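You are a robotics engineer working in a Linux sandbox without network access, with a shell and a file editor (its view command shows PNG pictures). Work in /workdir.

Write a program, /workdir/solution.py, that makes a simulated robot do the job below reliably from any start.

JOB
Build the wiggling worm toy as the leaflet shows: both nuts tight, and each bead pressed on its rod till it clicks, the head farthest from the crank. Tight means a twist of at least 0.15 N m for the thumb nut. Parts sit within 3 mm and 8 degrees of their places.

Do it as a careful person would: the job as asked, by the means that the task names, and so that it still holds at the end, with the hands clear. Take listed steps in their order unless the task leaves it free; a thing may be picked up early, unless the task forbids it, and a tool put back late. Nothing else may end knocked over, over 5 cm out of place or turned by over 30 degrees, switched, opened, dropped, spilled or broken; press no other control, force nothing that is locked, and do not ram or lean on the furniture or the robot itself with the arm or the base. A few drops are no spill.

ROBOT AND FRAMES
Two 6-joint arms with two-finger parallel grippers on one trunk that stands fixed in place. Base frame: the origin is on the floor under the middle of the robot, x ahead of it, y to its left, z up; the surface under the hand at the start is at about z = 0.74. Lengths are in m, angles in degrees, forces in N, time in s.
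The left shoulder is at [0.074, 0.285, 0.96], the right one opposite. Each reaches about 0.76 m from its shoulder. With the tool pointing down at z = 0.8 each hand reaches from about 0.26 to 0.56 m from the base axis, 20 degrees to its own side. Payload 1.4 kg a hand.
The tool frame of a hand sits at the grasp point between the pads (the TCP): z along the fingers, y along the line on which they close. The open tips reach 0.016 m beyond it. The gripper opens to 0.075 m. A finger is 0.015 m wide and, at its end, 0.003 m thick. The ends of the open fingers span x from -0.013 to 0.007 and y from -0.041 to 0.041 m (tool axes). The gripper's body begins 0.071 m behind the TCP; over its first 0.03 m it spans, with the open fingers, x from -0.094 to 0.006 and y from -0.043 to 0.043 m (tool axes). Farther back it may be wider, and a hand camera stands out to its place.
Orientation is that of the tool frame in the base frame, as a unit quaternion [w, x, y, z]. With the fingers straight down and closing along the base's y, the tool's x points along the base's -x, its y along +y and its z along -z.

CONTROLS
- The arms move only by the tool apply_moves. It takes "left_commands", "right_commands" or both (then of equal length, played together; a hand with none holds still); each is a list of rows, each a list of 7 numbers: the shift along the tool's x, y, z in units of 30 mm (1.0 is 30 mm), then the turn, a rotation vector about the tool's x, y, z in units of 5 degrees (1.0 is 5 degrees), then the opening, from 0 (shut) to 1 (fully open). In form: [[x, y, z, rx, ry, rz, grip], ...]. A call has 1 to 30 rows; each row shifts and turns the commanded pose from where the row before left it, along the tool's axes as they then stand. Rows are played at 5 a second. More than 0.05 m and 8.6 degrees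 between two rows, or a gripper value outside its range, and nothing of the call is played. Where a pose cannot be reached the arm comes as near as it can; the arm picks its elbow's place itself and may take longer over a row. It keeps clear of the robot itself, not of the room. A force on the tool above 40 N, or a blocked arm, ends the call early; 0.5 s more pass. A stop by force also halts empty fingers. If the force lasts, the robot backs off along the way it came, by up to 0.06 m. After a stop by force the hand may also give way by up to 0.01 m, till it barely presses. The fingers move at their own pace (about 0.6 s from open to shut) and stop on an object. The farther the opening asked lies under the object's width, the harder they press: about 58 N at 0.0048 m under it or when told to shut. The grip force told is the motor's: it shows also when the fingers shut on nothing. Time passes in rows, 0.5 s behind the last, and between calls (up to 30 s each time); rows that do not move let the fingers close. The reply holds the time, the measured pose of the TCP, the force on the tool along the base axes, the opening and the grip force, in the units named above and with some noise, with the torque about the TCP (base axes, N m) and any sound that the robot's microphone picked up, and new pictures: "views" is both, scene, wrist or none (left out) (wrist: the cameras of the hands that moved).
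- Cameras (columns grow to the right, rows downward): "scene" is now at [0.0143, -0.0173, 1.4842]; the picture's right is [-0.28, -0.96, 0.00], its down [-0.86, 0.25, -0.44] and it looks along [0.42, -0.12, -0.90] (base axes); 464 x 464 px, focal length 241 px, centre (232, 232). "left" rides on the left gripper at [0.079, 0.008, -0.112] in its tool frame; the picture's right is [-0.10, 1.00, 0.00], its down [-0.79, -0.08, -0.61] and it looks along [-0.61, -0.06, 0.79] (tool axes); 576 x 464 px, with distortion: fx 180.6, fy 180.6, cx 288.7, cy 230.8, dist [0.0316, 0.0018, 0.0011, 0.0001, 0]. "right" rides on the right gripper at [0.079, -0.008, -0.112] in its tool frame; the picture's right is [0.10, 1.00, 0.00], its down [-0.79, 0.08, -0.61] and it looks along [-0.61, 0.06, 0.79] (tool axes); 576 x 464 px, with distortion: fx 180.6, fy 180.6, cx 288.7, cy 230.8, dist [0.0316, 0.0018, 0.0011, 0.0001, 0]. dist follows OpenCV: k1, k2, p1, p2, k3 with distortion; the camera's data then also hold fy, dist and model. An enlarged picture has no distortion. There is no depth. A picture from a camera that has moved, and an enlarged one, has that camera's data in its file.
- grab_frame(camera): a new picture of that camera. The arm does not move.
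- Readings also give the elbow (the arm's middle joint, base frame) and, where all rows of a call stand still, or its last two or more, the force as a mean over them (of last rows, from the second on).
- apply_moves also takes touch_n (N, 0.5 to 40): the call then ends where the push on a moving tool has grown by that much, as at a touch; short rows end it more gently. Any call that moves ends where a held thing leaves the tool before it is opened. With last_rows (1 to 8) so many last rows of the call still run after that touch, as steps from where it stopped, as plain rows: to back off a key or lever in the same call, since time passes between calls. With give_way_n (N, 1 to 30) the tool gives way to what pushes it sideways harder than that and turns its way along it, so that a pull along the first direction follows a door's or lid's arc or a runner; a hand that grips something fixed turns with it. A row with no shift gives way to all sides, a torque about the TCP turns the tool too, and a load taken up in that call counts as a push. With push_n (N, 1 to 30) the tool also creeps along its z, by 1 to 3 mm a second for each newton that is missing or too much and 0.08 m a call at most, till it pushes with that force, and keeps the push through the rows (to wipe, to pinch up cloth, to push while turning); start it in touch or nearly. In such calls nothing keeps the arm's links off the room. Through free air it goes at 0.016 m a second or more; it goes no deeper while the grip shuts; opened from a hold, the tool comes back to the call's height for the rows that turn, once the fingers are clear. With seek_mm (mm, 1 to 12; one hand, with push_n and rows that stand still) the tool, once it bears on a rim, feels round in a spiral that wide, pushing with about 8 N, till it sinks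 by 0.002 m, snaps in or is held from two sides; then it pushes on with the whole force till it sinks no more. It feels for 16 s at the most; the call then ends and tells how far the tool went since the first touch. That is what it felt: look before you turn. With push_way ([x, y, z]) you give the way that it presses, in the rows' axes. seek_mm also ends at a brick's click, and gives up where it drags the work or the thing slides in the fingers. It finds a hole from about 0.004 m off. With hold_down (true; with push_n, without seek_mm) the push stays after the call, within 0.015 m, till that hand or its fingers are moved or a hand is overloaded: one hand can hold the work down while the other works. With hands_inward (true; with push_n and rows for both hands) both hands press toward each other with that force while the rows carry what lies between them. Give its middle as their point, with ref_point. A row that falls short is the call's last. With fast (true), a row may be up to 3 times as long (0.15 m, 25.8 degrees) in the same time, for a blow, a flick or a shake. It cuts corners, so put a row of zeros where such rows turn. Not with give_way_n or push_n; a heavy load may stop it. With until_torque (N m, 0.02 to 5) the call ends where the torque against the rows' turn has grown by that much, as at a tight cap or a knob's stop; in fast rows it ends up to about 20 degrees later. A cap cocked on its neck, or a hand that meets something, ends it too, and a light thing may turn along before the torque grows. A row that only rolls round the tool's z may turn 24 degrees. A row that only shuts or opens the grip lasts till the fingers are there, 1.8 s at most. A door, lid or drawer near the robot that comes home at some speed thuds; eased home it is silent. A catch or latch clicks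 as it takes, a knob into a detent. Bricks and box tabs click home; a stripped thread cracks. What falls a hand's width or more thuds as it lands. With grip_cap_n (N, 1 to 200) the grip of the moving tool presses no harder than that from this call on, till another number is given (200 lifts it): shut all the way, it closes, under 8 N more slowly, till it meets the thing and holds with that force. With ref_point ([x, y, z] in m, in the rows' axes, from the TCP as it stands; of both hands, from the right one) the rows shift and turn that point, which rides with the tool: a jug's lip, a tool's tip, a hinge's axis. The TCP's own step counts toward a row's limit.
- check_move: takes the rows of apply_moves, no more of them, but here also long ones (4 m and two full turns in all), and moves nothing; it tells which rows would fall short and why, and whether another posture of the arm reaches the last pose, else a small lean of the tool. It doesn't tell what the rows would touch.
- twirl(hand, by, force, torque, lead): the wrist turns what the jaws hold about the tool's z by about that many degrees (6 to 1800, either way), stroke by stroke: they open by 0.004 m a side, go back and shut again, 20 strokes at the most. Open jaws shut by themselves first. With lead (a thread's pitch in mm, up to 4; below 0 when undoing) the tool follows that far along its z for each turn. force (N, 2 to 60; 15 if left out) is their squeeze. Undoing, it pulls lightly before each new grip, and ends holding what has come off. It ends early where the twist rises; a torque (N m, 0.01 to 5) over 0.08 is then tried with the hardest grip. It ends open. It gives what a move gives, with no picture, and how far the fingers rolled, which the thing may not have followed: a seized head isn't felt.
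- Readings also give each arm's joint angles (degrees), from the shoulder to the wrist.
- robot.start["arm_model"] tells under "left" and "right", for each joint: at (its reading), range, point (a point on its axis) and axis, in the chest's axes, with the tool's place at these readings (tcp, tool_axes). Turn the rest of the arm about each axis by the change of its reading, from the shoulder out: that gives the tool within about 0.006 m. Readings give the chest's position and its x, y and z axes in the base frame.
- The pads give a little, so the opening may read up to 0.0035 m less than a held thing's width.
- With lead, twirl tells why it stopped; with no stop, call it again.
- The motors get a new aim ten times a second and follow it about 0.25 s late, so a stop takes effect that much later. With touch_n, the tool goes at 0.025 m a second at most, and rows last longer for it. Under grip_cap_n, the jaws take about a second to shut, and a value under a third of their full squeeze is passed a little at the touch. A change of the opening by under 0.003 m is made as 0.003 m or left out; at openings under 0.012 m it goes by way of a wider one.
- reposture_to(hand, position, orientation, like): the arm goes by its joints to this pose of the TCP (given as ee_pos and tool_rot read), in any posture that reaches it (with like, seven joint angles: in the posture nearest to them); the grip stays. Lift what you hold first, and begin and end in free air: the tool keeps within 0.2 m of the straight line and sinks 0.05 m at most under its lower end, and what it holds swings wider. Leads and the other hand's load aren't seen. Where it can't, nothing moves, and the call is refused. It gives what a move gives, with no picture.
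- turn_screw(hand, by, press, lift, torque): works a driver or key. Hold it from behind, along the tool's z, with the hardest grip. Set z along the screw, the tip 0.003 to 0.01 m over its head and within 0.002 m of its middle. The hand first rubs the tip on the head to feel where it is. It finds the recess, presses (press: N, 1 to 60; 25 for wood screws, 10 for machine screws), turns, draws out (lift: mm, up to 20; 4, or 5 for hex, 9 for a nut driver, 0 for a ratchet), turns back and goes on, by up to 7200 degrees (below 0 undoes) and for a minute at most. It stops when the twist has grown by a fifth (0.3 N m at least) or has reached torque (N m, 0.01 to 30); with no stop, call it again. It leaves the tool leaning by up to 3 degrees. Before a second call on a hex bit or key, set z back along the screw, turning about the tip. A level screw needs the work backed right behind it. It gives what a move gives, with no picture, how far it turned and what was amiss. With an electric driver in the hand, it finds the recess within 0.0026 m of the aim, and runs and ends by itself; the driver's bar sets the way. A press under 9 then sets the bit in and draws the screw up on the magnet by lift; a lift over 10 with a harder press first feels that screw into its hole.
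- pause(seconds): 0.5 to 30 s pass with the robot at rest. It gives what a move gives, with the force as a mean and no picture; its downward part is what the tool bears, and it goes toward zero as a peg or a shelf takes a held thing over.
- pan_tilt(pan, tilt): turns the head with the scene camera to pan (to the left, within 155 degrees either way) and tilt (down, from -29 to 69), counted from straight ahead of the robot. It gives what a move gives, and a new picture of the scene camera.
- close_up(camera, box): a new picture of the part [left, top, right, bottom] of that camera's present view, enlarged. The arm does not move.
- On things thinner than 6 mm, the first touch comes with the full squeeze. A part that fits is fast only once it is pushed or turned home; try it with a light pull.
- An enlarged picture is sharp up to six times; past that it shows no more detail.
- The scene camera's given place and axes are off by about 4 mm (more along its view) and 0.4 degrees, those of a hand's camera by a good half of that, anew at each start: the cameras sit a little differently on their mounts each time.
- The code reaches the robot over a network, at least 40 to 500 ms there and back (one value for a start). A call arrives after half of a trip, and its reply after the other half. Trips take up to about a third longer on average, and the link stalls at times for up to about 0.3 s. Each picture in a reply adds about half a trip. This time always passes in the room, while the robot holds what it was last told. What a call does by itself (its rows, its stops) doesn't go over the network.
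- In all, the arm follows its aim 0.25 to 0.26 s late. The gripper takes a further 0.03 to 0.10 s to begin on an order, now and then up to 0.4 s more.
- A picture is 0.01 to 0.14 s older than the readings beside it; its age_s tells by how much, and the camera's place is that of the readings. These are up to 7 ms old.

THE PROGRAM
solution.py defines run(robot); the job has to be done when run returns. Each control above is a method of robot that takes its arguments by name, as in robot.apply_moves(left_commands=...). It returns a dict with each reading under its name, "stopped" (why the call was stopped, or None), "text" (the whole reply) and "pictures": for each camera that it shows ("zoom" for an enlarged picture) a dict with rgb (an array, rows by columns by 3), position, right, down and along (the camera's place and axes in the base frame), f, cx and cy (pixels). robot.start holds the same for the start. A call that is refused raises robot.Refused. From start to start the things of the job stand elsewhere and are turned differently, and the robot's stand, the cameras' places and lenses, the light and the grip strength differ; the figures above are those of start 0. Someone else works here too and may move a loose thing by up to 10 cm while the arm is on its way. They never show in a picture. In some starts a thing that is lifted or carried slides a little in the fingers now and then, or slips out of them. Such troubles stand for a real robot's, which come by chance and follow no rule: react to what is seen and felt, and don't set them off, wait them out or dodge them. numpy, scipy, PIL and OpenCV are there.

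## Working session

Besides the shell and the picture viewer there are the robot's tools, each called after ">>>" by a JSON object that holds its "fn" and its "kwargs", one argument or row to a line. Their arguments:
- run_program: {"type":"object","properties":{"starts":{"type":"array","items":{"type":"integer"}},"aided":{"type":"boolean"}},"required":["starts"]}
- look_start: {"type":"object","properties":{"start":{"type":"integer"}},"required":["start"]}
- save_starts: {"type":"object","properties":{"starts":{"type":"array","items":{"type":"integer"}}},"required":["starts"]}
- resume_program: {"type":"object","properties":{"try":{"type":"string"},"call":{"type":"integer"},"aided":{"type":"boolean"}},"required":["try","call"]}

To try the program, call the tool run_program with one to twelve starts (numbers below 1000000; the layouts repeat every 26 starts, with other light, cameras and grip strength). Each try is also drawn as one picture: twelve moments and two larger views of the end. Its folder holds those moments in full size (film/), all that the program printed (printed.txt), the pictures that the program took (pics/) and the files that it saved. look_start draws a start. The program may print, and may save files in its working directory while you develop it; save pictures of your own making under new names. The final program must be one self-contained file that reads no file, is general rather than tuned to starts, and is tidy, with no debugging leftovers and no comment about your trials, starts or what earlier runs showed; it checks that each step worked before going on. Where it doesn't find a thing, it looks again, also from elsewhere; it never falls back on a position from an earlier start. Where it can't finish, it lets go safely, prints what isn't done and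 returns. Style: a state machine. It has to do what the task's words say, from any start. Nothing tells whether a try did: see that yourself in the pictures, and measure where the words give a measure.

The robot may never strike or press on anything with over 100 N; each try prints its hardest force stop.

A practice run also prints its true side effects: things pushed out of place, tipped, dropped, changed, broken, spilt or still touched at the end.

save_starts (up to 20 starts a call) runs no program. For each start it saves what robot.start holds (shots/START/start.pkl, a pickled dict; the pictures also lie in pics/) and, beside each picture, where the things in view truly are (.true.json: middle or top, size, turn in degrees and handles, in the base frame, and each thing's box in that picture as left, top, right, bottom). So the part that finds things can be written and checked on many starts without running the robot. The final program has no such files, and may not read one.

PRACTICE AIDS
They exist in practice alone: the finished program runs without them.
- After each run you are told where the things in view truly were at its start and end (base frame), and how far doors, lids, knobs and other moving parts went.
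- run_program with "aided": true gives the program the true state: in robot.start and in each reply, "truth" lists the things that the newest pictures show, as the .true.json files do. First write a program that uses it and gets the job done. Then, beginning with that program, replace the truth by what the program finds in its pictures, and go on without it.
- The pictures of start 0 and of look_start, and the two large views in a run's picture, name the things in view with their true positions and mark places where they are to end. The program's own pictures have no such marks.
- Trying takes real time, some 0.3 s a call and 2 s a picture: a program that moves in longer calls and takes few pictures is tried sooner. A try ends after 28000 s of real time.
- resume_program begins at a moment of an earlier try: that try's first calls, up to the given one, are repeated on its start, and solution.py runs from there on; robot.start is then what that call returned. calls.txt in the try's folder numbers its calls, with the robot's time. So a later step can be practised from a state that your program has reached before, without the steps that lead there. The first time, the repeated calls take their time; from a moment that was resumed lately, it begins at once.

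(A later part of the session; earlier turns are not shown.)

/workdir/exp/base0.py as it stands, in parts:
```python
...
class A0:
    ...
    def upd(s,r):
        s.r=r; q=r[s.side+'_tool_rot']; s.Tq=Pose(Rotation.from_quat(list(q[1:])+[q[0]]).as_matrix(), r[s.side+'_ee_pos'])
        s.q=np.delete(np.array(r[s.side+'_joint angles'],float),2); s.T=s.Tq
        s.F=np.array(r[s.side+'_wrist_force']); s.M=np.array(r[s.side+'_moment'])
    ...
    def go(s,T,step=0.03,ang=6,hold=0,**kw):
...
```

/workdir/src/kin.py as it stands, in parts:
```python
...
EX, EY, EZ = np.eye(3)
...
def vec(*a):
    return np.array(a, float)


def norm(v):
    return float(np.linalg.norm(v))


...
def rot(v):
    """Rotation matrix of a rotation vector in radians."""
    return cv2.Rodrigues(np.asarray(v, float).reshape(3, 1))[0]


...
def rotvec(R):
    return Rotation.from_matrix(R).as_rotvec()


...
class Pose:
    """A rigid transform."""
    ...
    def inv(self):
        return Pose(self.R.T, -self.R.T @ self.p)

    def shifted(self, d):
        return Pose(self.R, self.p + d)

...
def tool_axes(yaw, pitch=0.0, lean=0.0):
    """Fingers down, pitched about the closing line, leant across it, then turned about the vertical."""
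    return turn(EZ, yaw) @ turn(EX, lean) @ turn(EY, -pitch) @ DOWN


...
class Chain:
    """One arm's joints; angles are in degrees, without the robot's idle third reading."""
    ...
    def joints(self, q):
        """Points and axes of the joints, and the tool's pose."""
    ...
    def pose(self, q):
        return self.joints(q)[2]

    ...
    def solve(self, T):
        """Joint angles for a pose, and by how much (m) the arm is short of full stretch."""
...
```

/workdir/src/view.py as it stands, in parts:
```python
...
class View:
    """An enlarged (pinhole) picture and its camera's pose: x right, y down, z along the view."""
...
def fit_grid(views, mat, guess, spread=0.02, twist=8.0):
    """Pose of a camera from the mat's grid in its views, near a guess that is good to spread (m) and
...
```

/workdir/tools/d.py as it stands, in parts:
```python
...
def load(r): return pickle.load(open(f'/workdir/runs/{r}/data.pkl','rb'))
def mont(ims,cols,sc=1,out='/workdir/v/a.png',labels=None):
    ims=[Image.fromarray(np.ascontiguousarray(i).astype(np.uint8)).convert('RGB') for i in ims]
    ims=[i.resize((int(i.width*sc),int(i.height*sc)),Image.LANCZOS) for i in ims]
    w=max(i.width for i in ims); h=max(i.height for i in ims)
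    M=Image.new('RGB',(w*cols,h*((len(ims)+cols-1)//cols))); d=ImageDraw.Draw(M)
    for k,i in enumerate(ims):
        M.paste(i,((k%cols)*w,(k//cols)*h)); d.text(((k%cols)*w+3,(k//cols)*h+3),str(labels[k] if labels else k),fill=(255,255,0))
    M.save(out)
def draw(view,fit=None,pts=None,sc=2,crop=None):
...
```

View /workdir/v/a.png

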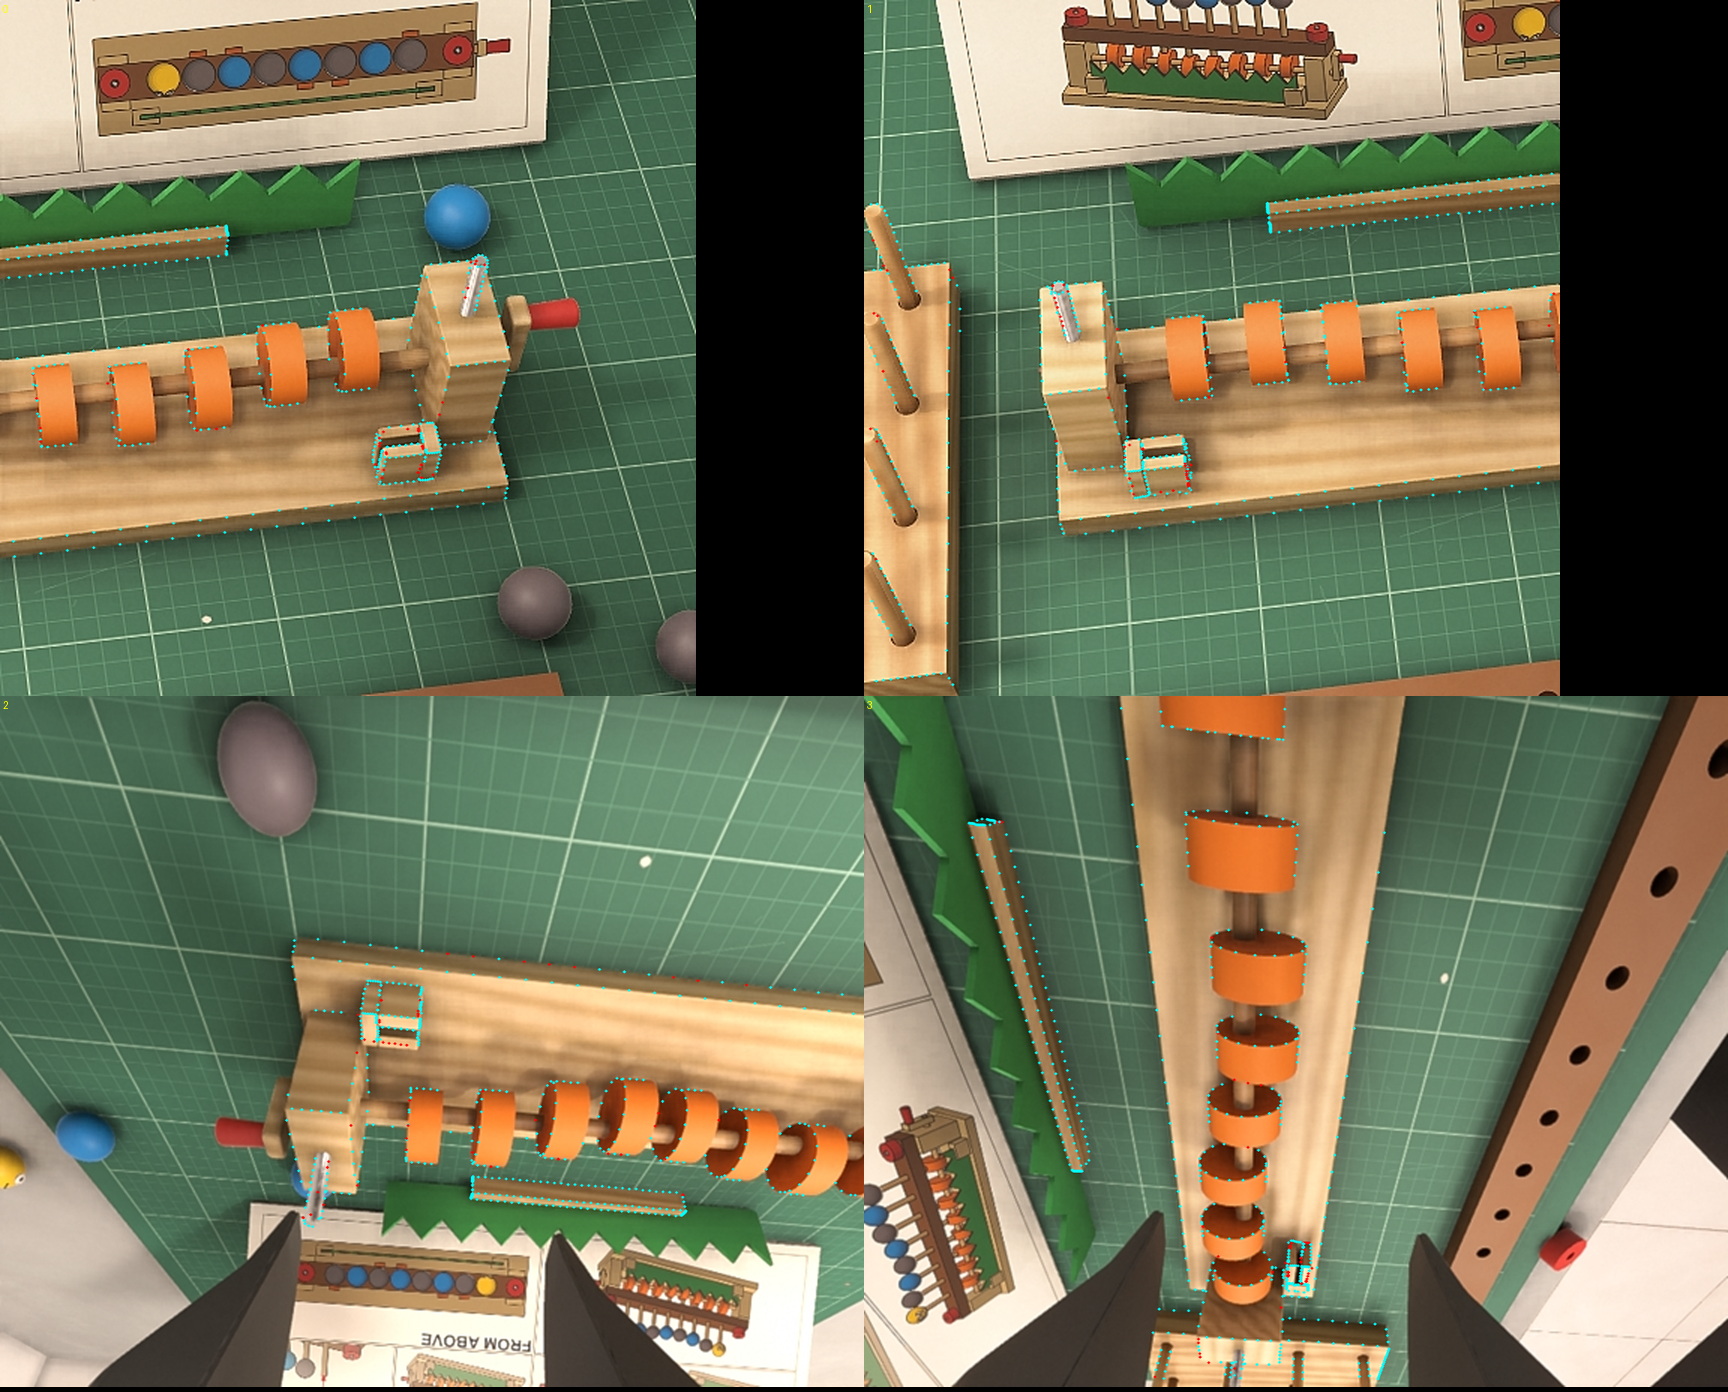

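```bash
cd /workdir
cat > tools/t3.py <<'EOF'
from d import *
from scipy.optimize import least_squares
exec(''.join(open(f'../src/{n}.py').read() for n in ('kin','view','fit')))
def grav(ch,q):
    P,A,T=ch.joints(q)
    ms=[(1.47,(P[1]+P[2])/2,2),(0.98,(P[2]+P[3])/2,3),(0.47,(P[3]+P[4])/2,4),(0.4,P[4],5),(0.6,T@[-0.044,0,-0.09],6)]
    t=np.zeros(6)
    for m,c,n in ms:
        for j in range(n): t[j]+=A[j]@np.cross(c-P[j],-9.81*m*EZ)
    return t
for run in ('005_start15','005_start2'):
  D=load(run)
  for side in ('right','left'):
    ch=Chain(side); S=[p for p in D if p['cam']==side and 'pose' in p][:-4]
    M=[Pose(*p['T']).inv()@View(p).told for p in S]
    mount=Pose(Rotation.from_matrix([m.R for m in M]).mean().as_matrix(),np.mean([m.p for m in M],0))
    Q=[ch.solve(View(p).told@mount.inv())[0] for p in S]; G=[grav(ch,q) for q in Q]
    def res(x,pr=True):
        o=[]
        for p,q,g in zip(S,Q,G):
            C=(ch.pose(q+x[:6]+x[6:12]*g+x[21:27]*np.tanh(g/0.05))@Pose(rot(x[15:18]/57.3),x[12:15]/1e3)@mount).shifted(x[18:21]/1e3)
            T=C@mount.inv(); Tm=Pose(p['pose'][0],p['pose'][1]+D[0]['mat'])@mount.inv()
            o.append(np.r_[(Tm.p-T.p)*1e3,np.degrees(rotvec(Tm.R@T.R.T))*4] if pr else ch.solve(Tm)[0]-ch.solve(T)[0])
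        return np.r_[np.ravel(o),x/sig*0.2] if pr else np.array(o)
    sig=np.array([3]*6+[1]*6+[2]*3+[.2]*3+[8,8,1]+[.3]*6)
    x=least_squares(res,np.zeros(27)).x
    print(run,side,'mount',mount.p*1e3,np.degrees(rotvec(mount.R)),'\n off',x[:6],'comp',x[6:12],'bl',x[21:],'\n cam',x[12:18],'base',x[18:21],'rms',res(x)[:-27].reshape(-1,6).std(0))
    if run[-1]=='2': print(np.c_[res(x,False),G][:10])
EOF
cd tools; time python3 t3.py
```

```text
005_start15 right mount [  79.58   -7.11 -110.3 ] [-30.52 -27.67  81.13] 
 off [-0.64 -1.45  2.44  0.58 -1.1  -3.76] comp [ 0.    0.12 -0.44  1.5  -1.93 -0.  ] bl [ 0.   -0.01  0.02  0.04  0.3   0.  ] 
 cam [ 0.04 -1.99 -1.57  0.3   0.04 -0.  ] base [ 3.62  6.16 -3.38] rms [0.51 0.63 1.23 0.71 0.43 0.49]
005_start15 left mount [  79.84    8.75 -111.57] [-28.39 -31.33  91.77] 
 off [ 0.45 -0.77  0.37  1.62  2.05  3.69] comp [ 0.    0.08 -0.13  1.18 -0.43 -0.  ] bl [ 0.   -0.01  0.   -0.02  0.05  0.  ] 
 cam [-1.95 -1.61 -0.16  0.09 -0.05 -0.  ] base [ 5.47  3.69 -2.81] rms [0.34 0.49 0.48 0.7  0.46 0.41]
005_start2 right mount [  79.64   -7.08 -110.36] [-30.64 -27.79  81.08] 
 off [-0.07 -1.04 -0.08  0.21  0.19  0.72] comp [-0.    0.06  0.09  0.8  -0.02 -0.  ] bl [-0.   -0.01 -0.   -0.02  0.01  0.  ] 
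 cam [ 0.77  1.67 -1.95 -0.08 -0.02 -0.01] base [ 1.13  4.64 -1.85] rms [0.28 0.59 0.49 0.49 0.36 0.42]
[[-0.11 -0.12  0.16 -0.06  0.03  0.04  0.    8.83  4.83 -0.    0.   -0.  ]
 [-0.09  0.01  0.05 -0.16 -0.05 -0.05  0.    7.27  5.12  0.52 -0.07 -0.  ]
 [ 0.04 -0.24  0.68 -0.54  0.34  0.05  0.   11.09  5.31  0.46 -0.01  0.  ]
 [ 0.19 -0.05  0.23 -0.18  0.31  0.07  0.   10.48  4.98  0.14  0.06  0.  ]
 [ 0.11 -0.03  0.07 -0.12 -0.01  0.04  0.   10.33  4.84  0.    0.    0.  ]
 [-0.03  0.13 -0.25  0.2  -0.02 -0.1   0.    8.91  4.86  0.11  0.22 -0.  ]
 [-0.13  0.   -0.14  0.17 -0.09  0.02  0.    9.18  4.82  0.01  0.    0.  ]
 [ 0.1  -0.06 -0.01 -0.04 -0.03  0.03  0.    7.72  4.56 -0.16  0.06 -0.  ]
 [-0.05  0.03 -0.1   0.14 -0.04 -0.13  0.    4.27  4.77  0.38  0.13  0.  ]
 [-0.1  -0.09  0.04  0.01 -0.11 -0.    0.    4.06  4.82  0.43 -0.12 -0.  ]]
005_start2 left mount [  79.77    8.92 -111.61] [-28.51 -31.44  91.78] 
 off [ 0.15 -0.72  0.81  3.01 -0.03 -2.11] comp [-0.    0.05 -0.16  0.89 -0.3   0.  ] bl [-0.   -0.01  0.01  0.08  0.16  0.  ] 
 cam [ 0.77 -0.6  -0.87 -0.13 -0.06  0.01] base [11.76  4.58 -2.75] rms [0.46 0.68 0.43 0.14 0.24 0.49]
[[-0.11 -0.01  0.03 -0.01  0.01  0.03  0.   10.3   4.85  0.01 -0.    0.  ]
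 [-0.04 -0.02  0.17 -0.18  0.06  0.05  0.    9.33  5.19  0.44 -0.11  0.  ]
 [ 0.1   0.03 -0.15  0.1   0.07 -0.11  0.    9.22  5.08  0.33  0.19  0.  ]
 [-0.13 -0.2   0.31 -0.23 -0.    0.01  0.   10.01  4.86  0.02 -0.   -0.  ]
 [ 0.16 -0.04  0.03 -0.01  0.01  0.07  0.    8.14  4.64 -0.1   0.07 -0.  ]
 [-0.2  -0.01 -0.06  0.04 -0.03 -0.07  0.    5.    4.88  0.53  0.06 -0.  ]
 [-0.09  0.03 -0.08  0.13 -0.06  0.07  0.    6.16  4.69  0.24 -0.17 -0.  ]
 [ 0.08  0.03  0.24 -0.22  0.07  0.08  0.    7.44  4.78  0.47 -0.23  0.  ]
 [ 0.15 -0.61  1.17 -0.64  0.1   0.07  0.   11.63  4.99  0.23 -0.04  0.  ]
 [ 0.1   0.01 -0.11  0.14 -0.05 -0.05  0.    6.37  4.29 -0.01 -0.    0.  ]]
real	0m2.063s
user	0m1.926s
sys	0m0.359s
```

```bash
cd /workdir
cat > exp/e3.py <<'EOF'
import sys
def run(robot):
    sys.stdout=open('log.txt','w',buffering=1)
    a=A0(robot,'right'); rng=np.random.default_rng(0)
    T0=Pose(tool_axes(40,20),(0.43,-0.12,0.93)); a.go(T0,hold=3)
    def play(poses):
        rows=[]
        for Q in poses:
            D=a.cmd.inv()@Q; a.cmd=Q; rows.append([float(x) for x in (*(D.p/0.03),*(np.degrees(rotvec(D.R))/5),1)])
        a.upd(robot.apply_moves(right_commands=rows))
    def dith(T,A,B,n,per):
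        q=a.ch.solve(T)[0]; w=vec(0.6,1,-1.2,1,1,1)
        play([a.ch.pose(q+w*(A+(B-A)*i/n)*(-1)**(i//per)) for i in range(n)]+[T]*2)
    S={'plain':lambda T:play([T]*4),'slow':lambda T:a.go(T,step=0.0004,hold=2),'d1':lambda T:dith(T,1,0,14,1),'d.5':lambda T:dith(T,.5,0.1,14,1),'d.2':lambda T:dith(T,.2,0.1,10,1),'d.05':lambda T:dith(T,.05,0.05,10,1),'d2p':lambda T:dith(T,.6,0,20,2),'d1l':lambda T:dith(T,.8,0,28,1)}
    out=[]
    for k,f in S.items():
        for i in range(10):
            T=T0.shifted(rng.normal(size=3)*0.003); f(T)
            p=dict(robot.close_up(camera='right',box=[128,10,448,266])['pictures']['zoom'])
            p.update(k=k,goal=(T.R,T.p),T=(a.T.R,a.T.p),q=a.q); out.append(p)
    for i in range(6):
        T=T0.shifted(rng.normal(size=3)*0.003); play([T]*4); E=[]
        for j in range(8):
            e=T.p-a.T.p; E.append(e*1e3); play([a.cmd.shifted(e*0.8)]*3)
        print('iter',np.linalg.norm(np.array(E)[:,:2],axis=1),np.array(E)[:,2])
    pickle.dump(out,open('data.pkl','wb'))
EOF
cat src/kin.py exp/base0.py exp/e3.py > solution.py
cat > tools/t4.py <<'EOF'
from d import *
import glob
exec(''.join(open(f'../src/{n}.py').read() for n in ('kin','view','fit')))
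for s,c in ((15,(0.42,0.037)),(2,(0.47,-0.063)),(12,(0.52,-0.063))):
    run=sorted(glob.glob(f'../runs/*_start{s}'))[-1].split('/')[-1]; D=load(run); mat=Pose(None,(c[0]+.0046,c[1]-.0124,MAT_Z)); ch=Chain('right')
    print(open(f'../runs/{run}/log.txt').read())
    for p in D:
        v=View(p); P=fit_grid([v],mat,v.told)[0]; T=Pose(*p['T']); p['true']=(P@v.told.inv()@T).p; p['dq']=ch.solve(T)[0]-ch.solve(Pose(*p['goal']))[0]
    for k in dict.fromkeys(p['k'] for p in D):
        S=[p for p in D if p['k']==k]; e=np.array([p['T'][1]-p['goal'][1] for p in S])*1e3; t=np.array([p['true']-p['goal'][1] for p in S])*1e3
        print(f'{k:6}',e.mean(0),e.std(0),'true sd',t.std(0),'link sd',(t-e).std(0),'dq sd',np.std([p['dq'] for p in S],0))
EOF
```

```text
(no output)
```

>>> {"fn": "run_program", "kwargs": {
  "starts": [15,2,12]
}}

```text
start 15: the program ran to its end; ended at 395 s after 215 calls; force stops 0; side effects: none; picture: runs/006_start15/film.png
truly, at the start (base frame, m): guide bar middle [0.265, 0.037, 0.758], turned -90.0 degrees; grass card middle [0.51, 0.037, 0.773], turned -90.0 degrees; push rod middle [0.32, 0.304, 0.791], turned -90.0 degrees; push rod middle [0.37, 0.304, 0.791], turned -90.0 degrees; push rod middle [0.42, 0.304, 0.791], turned -90.0 degrees; push rod middle [0.47, 0.304, 0.791], turned -90.0 degrees; push rod middle [0.32, 0.256, 0.791], turned -90.0 degrees; push rod middle [0.37, 0.256, 0.791], turned -90.0 degrees; push rod middle [0.42, 0.256, 0.791], turned -90.0 degrees; push rod middle [0.47, 0.256, 0.791], turned -90.0 degrees; thumb nut middle [0.321, -0.122, 0.755], turned -49.0 degrees; thumb nut middle [0.331, -0.06, 0.755], turned -43.0 degrees; head bead middle [0.407, -0.286, 0.762], turned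 0.0 degrees; body bead middle [0.216, -0.072, 0.762], turned 99.0 degrees; body bead middle [0.527, -0.269, 0.762], turned -2.0 degrees; body bead middle [0.37, -0.237, 0.762], turned 35.0 degrees
truly, at the end (base frame, m): guide bar middle [0.265, 0.037, 0.758], turned -90.0 degrees; grass card middle [0.51, 0.037, 0.773], turned -90.0 degrees; push rod middle [0.32, 0.304, 0.791], turned -90.0 degrees; push rod middle [0.37, 0.304, 0.791], turned -90.0 degrees; push rod middle [0.42, 0.304, 0.791], turned -90.0 degrees; push rod middle [0.47, 0.304, 0.791], turned -90.0 degrees; push rod middle [0.32, 0.256, 0.791], turned -90.0 degrees; push rod middle [0.37, 0.256, 0.791], turned -90.0 degrees; push rod middle [0.42, 0.256, 0.791], turned -90.0 degrees; push rod middle [0.47, 0.256, 0.791], turned -90.0 degrees; thumb nut middle [0.321, -0.122, 0.755], turned -49.0 degrees; thumb nut middle [0.331, -0.06, 0.755], turned -43.0 degrees; head bead middle [0.407, -0.286, 0.762], turned 0.0 degrees; body bead middle [0.216, -0.072, 0.762], turned 99.0 degrees; body bead middle [0.527, -0.269, 0.762], turned -2.0 degrees; body bead middle [0.37, -0.237, 0.762], turned 35.0 degrees

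start 2: the program ran to its end; ended at 450 s after 215 calls; force stops 0; side effects: none; picture: runs/006_start2/film.png
truly, at the start (base frame, m): guide bar middle [0.315, -0.063, 0.758], turned -90.0 degrees; grass card middle [0.56, -0.063, 0.773], turned -90.0 degrees; push rod middle [0.37, 0.204, 0.791], turned -90.0 degrees; push rod middle [0.42, 0.204, 0.791], turned -90.0 degrees; push rod middle [0.47, 0.204, 0.791], turned -90.0 degrees; push rod middle [0.52, 0.204, 0.791], turned -90.0 degrees; push rod middle [0.37, 0.156, 0.791], turned -90.0 degrees; push rod middle [0.42, 0.156, 0.791], turned -90.0 degrees; push rod middle [0.47, 0.156, 0.791], turned -90.0 degrees; push rod middle [0.52, 0.156, 0.791], turned -90.0 degrees; thumb nut middle [0.257, 0.048, 0.752], turned -163.0 degrees; thumb nut middle [0.252, -0.164, 0.746], turned 134.0 degrees; head bead middle [0.575, -0.445, 0.753], turned -39.0 degrees; body bead middle [0.279, -0.302, 0.762], turned 29.0 degrees; body bead middle [0.53, -0.363, 0.762], turned -90.0 degrees; body bead middle [0.363, -0.223, 0.762], turned -81.0 degrees
truly, at the end (base frame, m): guide bar middle [0.315, -0.063, 0.758], turned -90.0 degrees; grass card middle [0.56, -0.063, 0.773], turned -90.0 degrees; push rod middle [0.37, 0.204, 0.791], turned -90.0 degrees; push rod middle [0.42, 0.204, 0.791], turned -90.0 degrees; push rod middle [0.47, 0.204, 0.791], turned -90.0 degrees; push rod middle [0.52, 0.204, 0.791], turned -90.0 degrees; push rod middle [0.37, 0.156, 0.791], turned -90.0 degrees; push rod middle [0.42, 0.156, 0.791], turned -90.0 degrees; push rod middle [0.47, 0.156, 0.791], turned -90.0 degrees; push rod middle [0.52, 0.156, 0.791], turned -90.0 degrees; thumb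 nut middle [0.257, 0.048, 0.752], turned -163.0 degrees; thumb nut middle [0.252, -0.164, 0.746], turned 134.0 degrees; head bead middle [0.575, -0.445, 0.753], turned -39.0 degrees; body bead middle [0.279, -0.302, 0.762], turned 29.0 degrees; body bead middle [0.53, -0.363, 0.762], turned -90.0 degrees; body bead middle [0.363, -0.223, 0.762], turned -81.0 degrees

start 12: the program ran to its end; ended at 480 s after 215 calls; force stops 0; side effects: none; picture: runs/006_start12/film.png
truly, at the start (base frame, m): guide bar middle [0.365, -0.063, 0.758], turned -90.0 degrees; grass card middle [0.61, -0.063, 0.773], turned -90.0 degrees; push rod middle [0.42, 0.204, 0.791], turned -90.0 degrees; push rod middle [0.47, 0.204, 0.791], turned -90.0 degrees; push rod middle [0.52, 0.204, 0.791], turned -90.0 degrees; push rod middle [0.57, 0.204, 0.791], turned -90.0 degrees; push rod middle [0.42, 0.156, 0.791], turned -90.0 degrees; push rod middle [0.47, 0.156, 0.791], turned -90.0 degrees; push rod middle [0.52, 0.156, 0.791], turned -90.0 degrees; push rod middle [0.57, 0.156, 0.791], turned -90.0 degrees; thumb nut middle [0.432, -0.183, 0.755], turned 19.0 degrees; thumb nut middle [0.421, 0.033, 0.755], turned -139.0 degrees; body bead middle [0.472, -0.353, 0.762], turned -37.0 degrees; body bead middle [0.679, -0.364, 0.762], turned 81.0 degrees; body bead middle [0.331, -0.303, 0.762], turned -13.0 degrees; body bead middle [0.321, -0.392, 0.762], turned -66.0 degrees
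truly, at the end (base frame, m): guide bar middle [0.365, -0.063, 0.758], turned -90.0 degrees; grass card middle [0.61, -0.063, 0.773], turned -90.0 degrees; push rod middle [0.42, 0.204, 0.791], turned -90.0 degrees; push rod middle [0.47, 0.204, 0.791], turned -90.0 degrees; push rod middle [0.42, 0.156, 0.791], turned -90.0 degrees; push rod middle [0.47, 0.156, 0.791], turned -90.0 degrees; push rod middle [0.52, 0.156, 0.791], turned -90.0 degrees; push rod middle [0.57, 0.156, 0.791], turned -90.0 degrees; thumb nut middle [0.432, -0.183, 0.755], turned 19.0 degrees; thumb nut middle [0.421, 0.033, 0.755], turned -139.0 degrees; head bead middle [0.569, -0.389, 0.762], turned 145.0 degrees; body bead middle [0.472, -0.353, 0.762], turned -37.0 degrees; body bead middle [0.679, -0.364, 0.762], turned 81.0 degrees; body bead middle [0.331, -0.303, 0.762], turned -13.0 degrees; body bead middle [0.321, -0.392, 0.762], turned -66.0 degrees; body bead middle [0.323, -0.253, 0.762], turned -177.0 degrees
```

```bash
cd /workdir/tools; python3 t4.py
```

```text
iter [1.73 0.7  0.66 0.26 0.26 0.26 0.97 0.34] [-0.14 -0.04 -0.74 -0.54 -0.54 -0.54 -0.24 -0.04]
iter [1.31 1.3  1.08 0.74 0.57 0.63 0.37 0.34] [ 2.4  2.4  0.4  0.3 -2.1 -2.1 -0.7 -0.6]
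iter [0.38 1.09 1.09 0.07 0.07 0.36 0.36 0.7 ] [-2.27  0.23  0.23  0.23  0.23  0.23  0.23  0.63]
iter [3.19 0.62 0.47 0.26 0.26 0.26 0.39 0.45] [ 2.08  0.78  0.78  0.08  0.08  0.08 -0.42 -0.72]
iter [1.89 0.65 0.54 0.54 0.2  0.3  0.3  0.46] [-2.29 -0.89 -0.19 -0.19 -0.19 -0.09 -0.09  1.51]
iter [1.33 0.92 0.3  0.3  0.3  0.47 0.47 0.76] [-0.41 -0.11 -0.21 -0.21 -0.21  0.19  0.19  0.19]

plain  [-0.44 -0.72 -0.53] [1.03 0.6  1.71] true sd [1.19 1.2  1.82] link sd [0.31 0.71 0.18] dq sd [0.1  0.37 0.34 0.2  0.08 0.16]
slow   [-0.51  0.86 -0.07] [1.28 1.6  1.78] true sd [1.5  2.04 1.96] link sd [0.31 0.72 0.21] dq sd [0.24 0.4  0.27 0.24 0.12 0.27]
d1     [-0.11  1.44  0.81] [0.62 0.34 0.72] true sd [0.5  0.61 0.7 ] link sd [0.18 0.43 0.07] dq sd [0.06 0.12 0.24 0.15 0.07 0.1 ]
d.5    [0.28 1.4  0.83] [0.31 0.51 0.59] true sd [0.38 0.79 0.64] link sd [0.26 0.55 0.14] dq sd [0.08 0.15 0.1  0.08 0.12 0.17]
d.2    [ 0.07  0.7  -0.41] [0.34 0.52 1.83] true sd [0.53 1.15 1.9 ] link sd [0.31 0.7  0.13] dq sd [0.08 0.25 0.21 0.23 0.09 0.09]
d.05   [-0.18  0.91 -0.52] [0.42 0.56 1.88] true sd [0.61 1.09 1.89] link sd [0.3  0.58 0.11] dq sd [0.1  0.28 0.2  0.15 0.09 0.13]
d2p    [-0.64  1.   -0.01] [0.52 0.4  0.62] true sd [0.53 0.5  0.6 ] link sd [0.22 0.32 0.14] dq sd [0.07 0.08 0.2  0.18 0.12 0.13]
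d1l    [-0.86  0.97 -0.39] [0.51 0.58 0.4 ] true sd [0.55 0.61 0.37] link sd [0.24 0.37 0.08] dq sd [0.1  0.1  0.15 0.13 0.11 0.1 ]
iter [1.37 0.94 0.87 0.39 0.39 0.52 0.72 0.18] [-1.74 -1.74  0.16  0.06  0.06  0.96  0.96  1.46]
iter [1.87 1.62 0.63 0.81 0.61 0.2  0.54 0.54] [ 3.4  2.4 -1.2 -1.2 -1.2 -0.7 -0.  -0. ]
iter [1.29 0.85 0.78 0.74 0.74 0.75 0.75 0.96] [-1.47 -0.97 -0.87 -0.17 -0.17  0.03  0.03  1.53]
iter [4.26 1.74 1.69 0.93 0.51 0.4  0.4  0.3 ] [ 0.78  0.68  0.88 -0.02 -1.02 -1.72 -1.72 -1.72]
iter [3.8  0.6  0.6  0.67 1.1  0.97 0.97 0.31] [-0.89 -0.39 -0.39  0.61  0.11  0.11  0.01  0.81]
iter [0.91 1.22 1.08 0.34 0.39 0.74 0.21 0.21] [ 0.69  0.69  0.39 -1.11 -1.41 -1.41  0.69  0.69]

plain  [ 0.2  -0.5   0.31] [0.81 0.66 1.62] true sd [0.9  1.15 1.72] link sd [0.33 0.68 0.18] dq sd [0.11 0.35 0.25 0.19 0.11 0.2 ]
slow   [-0.53  1.43  0.37] [1.65 1.64 1.74] true sd [1.83 2.23 1.87] link sd [0.36 0.78 0.15] dq sd [0.26 0.37 0.28 0.28 0.12 0.29]
d1     [0.   1.92 0.97] [0.26 0.43 0.53] true sd [0.22 0.55 0.54] link sd [0.12 0.26 0.12] dq sd [0.06 0.1  0.12 0.11 0.08 0.11]
d.5    [0.53 1.94 0.95] [0.45 0.6  0.75] true sd [0.5  1.12 0.8 ] link sd [0.28 0.62 0.13] dq sd [0.09 0.15 0.15 0.13 0.1  0.11]
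d.2    [0.16 1.46 0.71] [0.46 0.88 1.8 ] true sd [0.63 1.51 1.84] link sd [0.33 0.7  0.11] dq sd [0.15 0.26 0.23 0.26 0.12 0.14]
d.05   [-0.07  1.44  0.04] [0.64 0.49 1.79] true sd [0.81 0.93 1.85] link sd [0.24 0.57 0.1 ] dq sd [0.09 0.28 0.27 0.18 0.08 0.07]
d2p    [-0.64  1.16  0.03] [0.46 0.36 0.79] true sd [0.46 0.41 0.82] link sd [0.17 0.42 0.09] dq sd [0.06 0.06 0.14 0.16 0.09 0.14]
d1l    [-0.87  1.77 -0.52] [0.27 0.32 0.6 ] true sd [0.31 0.36 0.63] link sd [0.14 0.41 0.11] dq sd [0.05 0.09 0.07 0.08 0.07 0.11]
iter [1.65 1.24 0.89 0.31 0.31 0.24 0.24 0.24] [-1.24 -0.44 -0.44 -0.34 -0.34 -0.04 -0.04 -0.04]
iter [2.13 1.75 1.23 0.23 0.23 0.18 0.18 0.58] [-1.3  1.5  1.1 -0.  -0.   0.1  0.1 -0.9]
iter [0.07 1.14 0.71 0.57 0.57 0.57 0.35 0.35] [-2.37 -1.37  0.53  0.63  0.63  0.63 -0.27 -0.27]
iter [3.71 0.67 0.53 0.48 0.48 0.48 0.45 0.33] [ 1.48  0.68 -0.02  0.08 -0.92 -0.92 -0.82 -0.42]
iter [3.02 0.55 0.65 0.65 0.62 0.16 0.06 0.06] [-1.29  0.21 -0.79 -0.79 -0.79  0.51  0.51  0.51]
iter [1.1  0.89 0.4  0.76 0.33 0.86 0.59 0.55] [-1.31 -1.31 -1.21 -0.31  0.49  2.39  1.29 -1.01]

plain  [ 0.01 -0.83  0.05] [0.56 0.74 1.55] true sd [0.68 1.26 1.67] link sd [0.29 0.56 0.14] dq sd [0.11 0.34 0.31 0.25 0.1  0.21]
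slow   [-0.39  1.02  0.46] [1.43 1.15 1.55] true sd [1.55 1.56 1.66] link sd [0.32 0.63 0.15] dq sd [0.19 0.39 0.33 0.27 0.12 0.23]
d1     [-0.04  1.77  1.11] [0.4  0.25 0.42] true sd [0.41 0.36 0.48] link sd [0.12 0.25 0.1 ] dq sd [0.05 0.08 0.12 0.16 0.06 0.08]
d.5    [0.05 1.88 1.76] [0.29 0.62 1.07] true sd [0.47 1.11 1.08] link sd [0.32 0.56 0.11] dq sd [0.09 0.16 0.14 0.11 0.07 0.13]
d.2    [0.05 1.38 0.27] [0.38 0.94 2.03] true sd [0.73 1.78 2.07] link sd [0.45 0.87 0.08] dq sd [0.12 0.26 0.21 0.19 0.11 0.2 ]
d.05   [-0.05  1.55 -0.32] [0.63 0.45 1.64] true sd [0.97 1.08 1.76] link sd [0.37 0.72 0.13] dq sd [0.09 0.29 0.2  0.17 0.07 0.13]
d2p    [-0.55  1.37  0.44] [0.38 0.38 0.53] true sd [0.41 0.44 0.56] link sd [0.27 0.41 0.1 ] dq sd [0.09 0.08 0.14 0.13 0.15 0.15]
d1l    [-1.04  1.91 -0.22] [0.32 0.35 0.39] true sd [0.3  0.42 0.34] link sd [0.16 0.17 0.1 ] dq sd [0.03 0.11 0.16 0.12 0.08 0.06]
```

```bash
cd /workdir
cat > exp/e4.py <<'EOF'
import sys
def run(robot):
    sys.stdout=open('log.txt','w',buffering=1)
    a=A0(robot,'right'); b=A0(robot,'left')
    data=[]
    def snap(arm,cam,box=None,tag=''):
        r=robot.grab_frame(camera=cam) if box is None else robot.close_up(camera=cam,box=box)
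        p=dict(list(r['pictures'].values())[0]); p['cam']=cam; p['box']=box; p['tag']=tag
        if arm: p['q']=arm.q; p['T']=(arm.T.R,arm.T.p); p['w']=arm.r[arm.side+'_gripper_width']
        data.append(p); return p
    card=[t for t in robot.start['truth'] if t['name']=='grass card'][0]['centre']
    c=np.array([card[0]-0.1,card[1],0.749])
    a.go(Pose(tool_axes(-15,20),(0.28,-0.36,1.10)),hold=2); b.go(Pose(tool_axes(15,20),(0.28,0.36,1.10)),hold=2)
    for arm in (a,b): snap(arm,arm.side,[208,180,368,308],'finger')
    robot.pan_tilt(pan=float(np.degrees(np.arctan2(c[1],c[0]))),tilt=float(np.degrees(np.arctan2(0.73,c[0]))))
    p=snap(None,'scene'); p['toy']=c
    def box(X,f):
        d=X-p['position']; u=p['cx']+p['f']*(d@p['right'])/(d@p['along']); v=p['cy']+p['f']*(d@p['down'])/(d@p['along']); h=232*p['f']/f
        return [float(x) for x in (u-h,v-h,u+h,v+h)]
    snap(None,'scene',box(c,450),'over')
    for dx in (-0.11,0.1):
        for dy in (-0.3,-0.06,0.18): snap(None,'scene',box(c+[dx,dy,0],1100),'tile')
    for arm,sg in ((a,1),(b,-1)):
        home=arm.cmd
        for (x,y,z,yaw,pitch) in [(max(c[0]-.1,.32),c[1]-.25*sg,.96,0,0)]+([(c[0]-.03,c[1]-.3,.92,0,25)] if sg>0 else []):
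            arm.go(Pose(tool_axes(yaw,pitch),(x,y,z)),hold=3); snap(arm,arm.side,[128,10,448,266],'wide')
        snap(arm,arm.side,[208,180,368,308],'finger')
        arm.grip=0.3; arm.go(arm.cmd,hold=4); snap(arm,arm.side,[208,180,368,308],'finger')
        arm.go(home)
    if abs(c[0]-0.41)<0.01 and abs(c[1]-0.037)<0.01:
        a.grip=0.1
        b.go(Pose(tool_axes(-90,40),(0.36,0.06,0.93)),hold=3)
        for yaw,pitch in ((0,0),(90,0),(-60,0)):
            a.go(Pose(tool_axes(yaw,pitch),(0.36,-0.10,0.88)),hold=3)
            snap(a,'right',[128,10,448,266],'h2h'); snap(b,'left',[128,10,448,266],'h2h'); snap(b,'left',[208,130,368,258],'h2h')
    pickle.dump(data,open('data.pkl','wb'))
EOF
cat src/kin.py exp/base0.py exp/e4.py > solution.py
```

```text
(no output)
```

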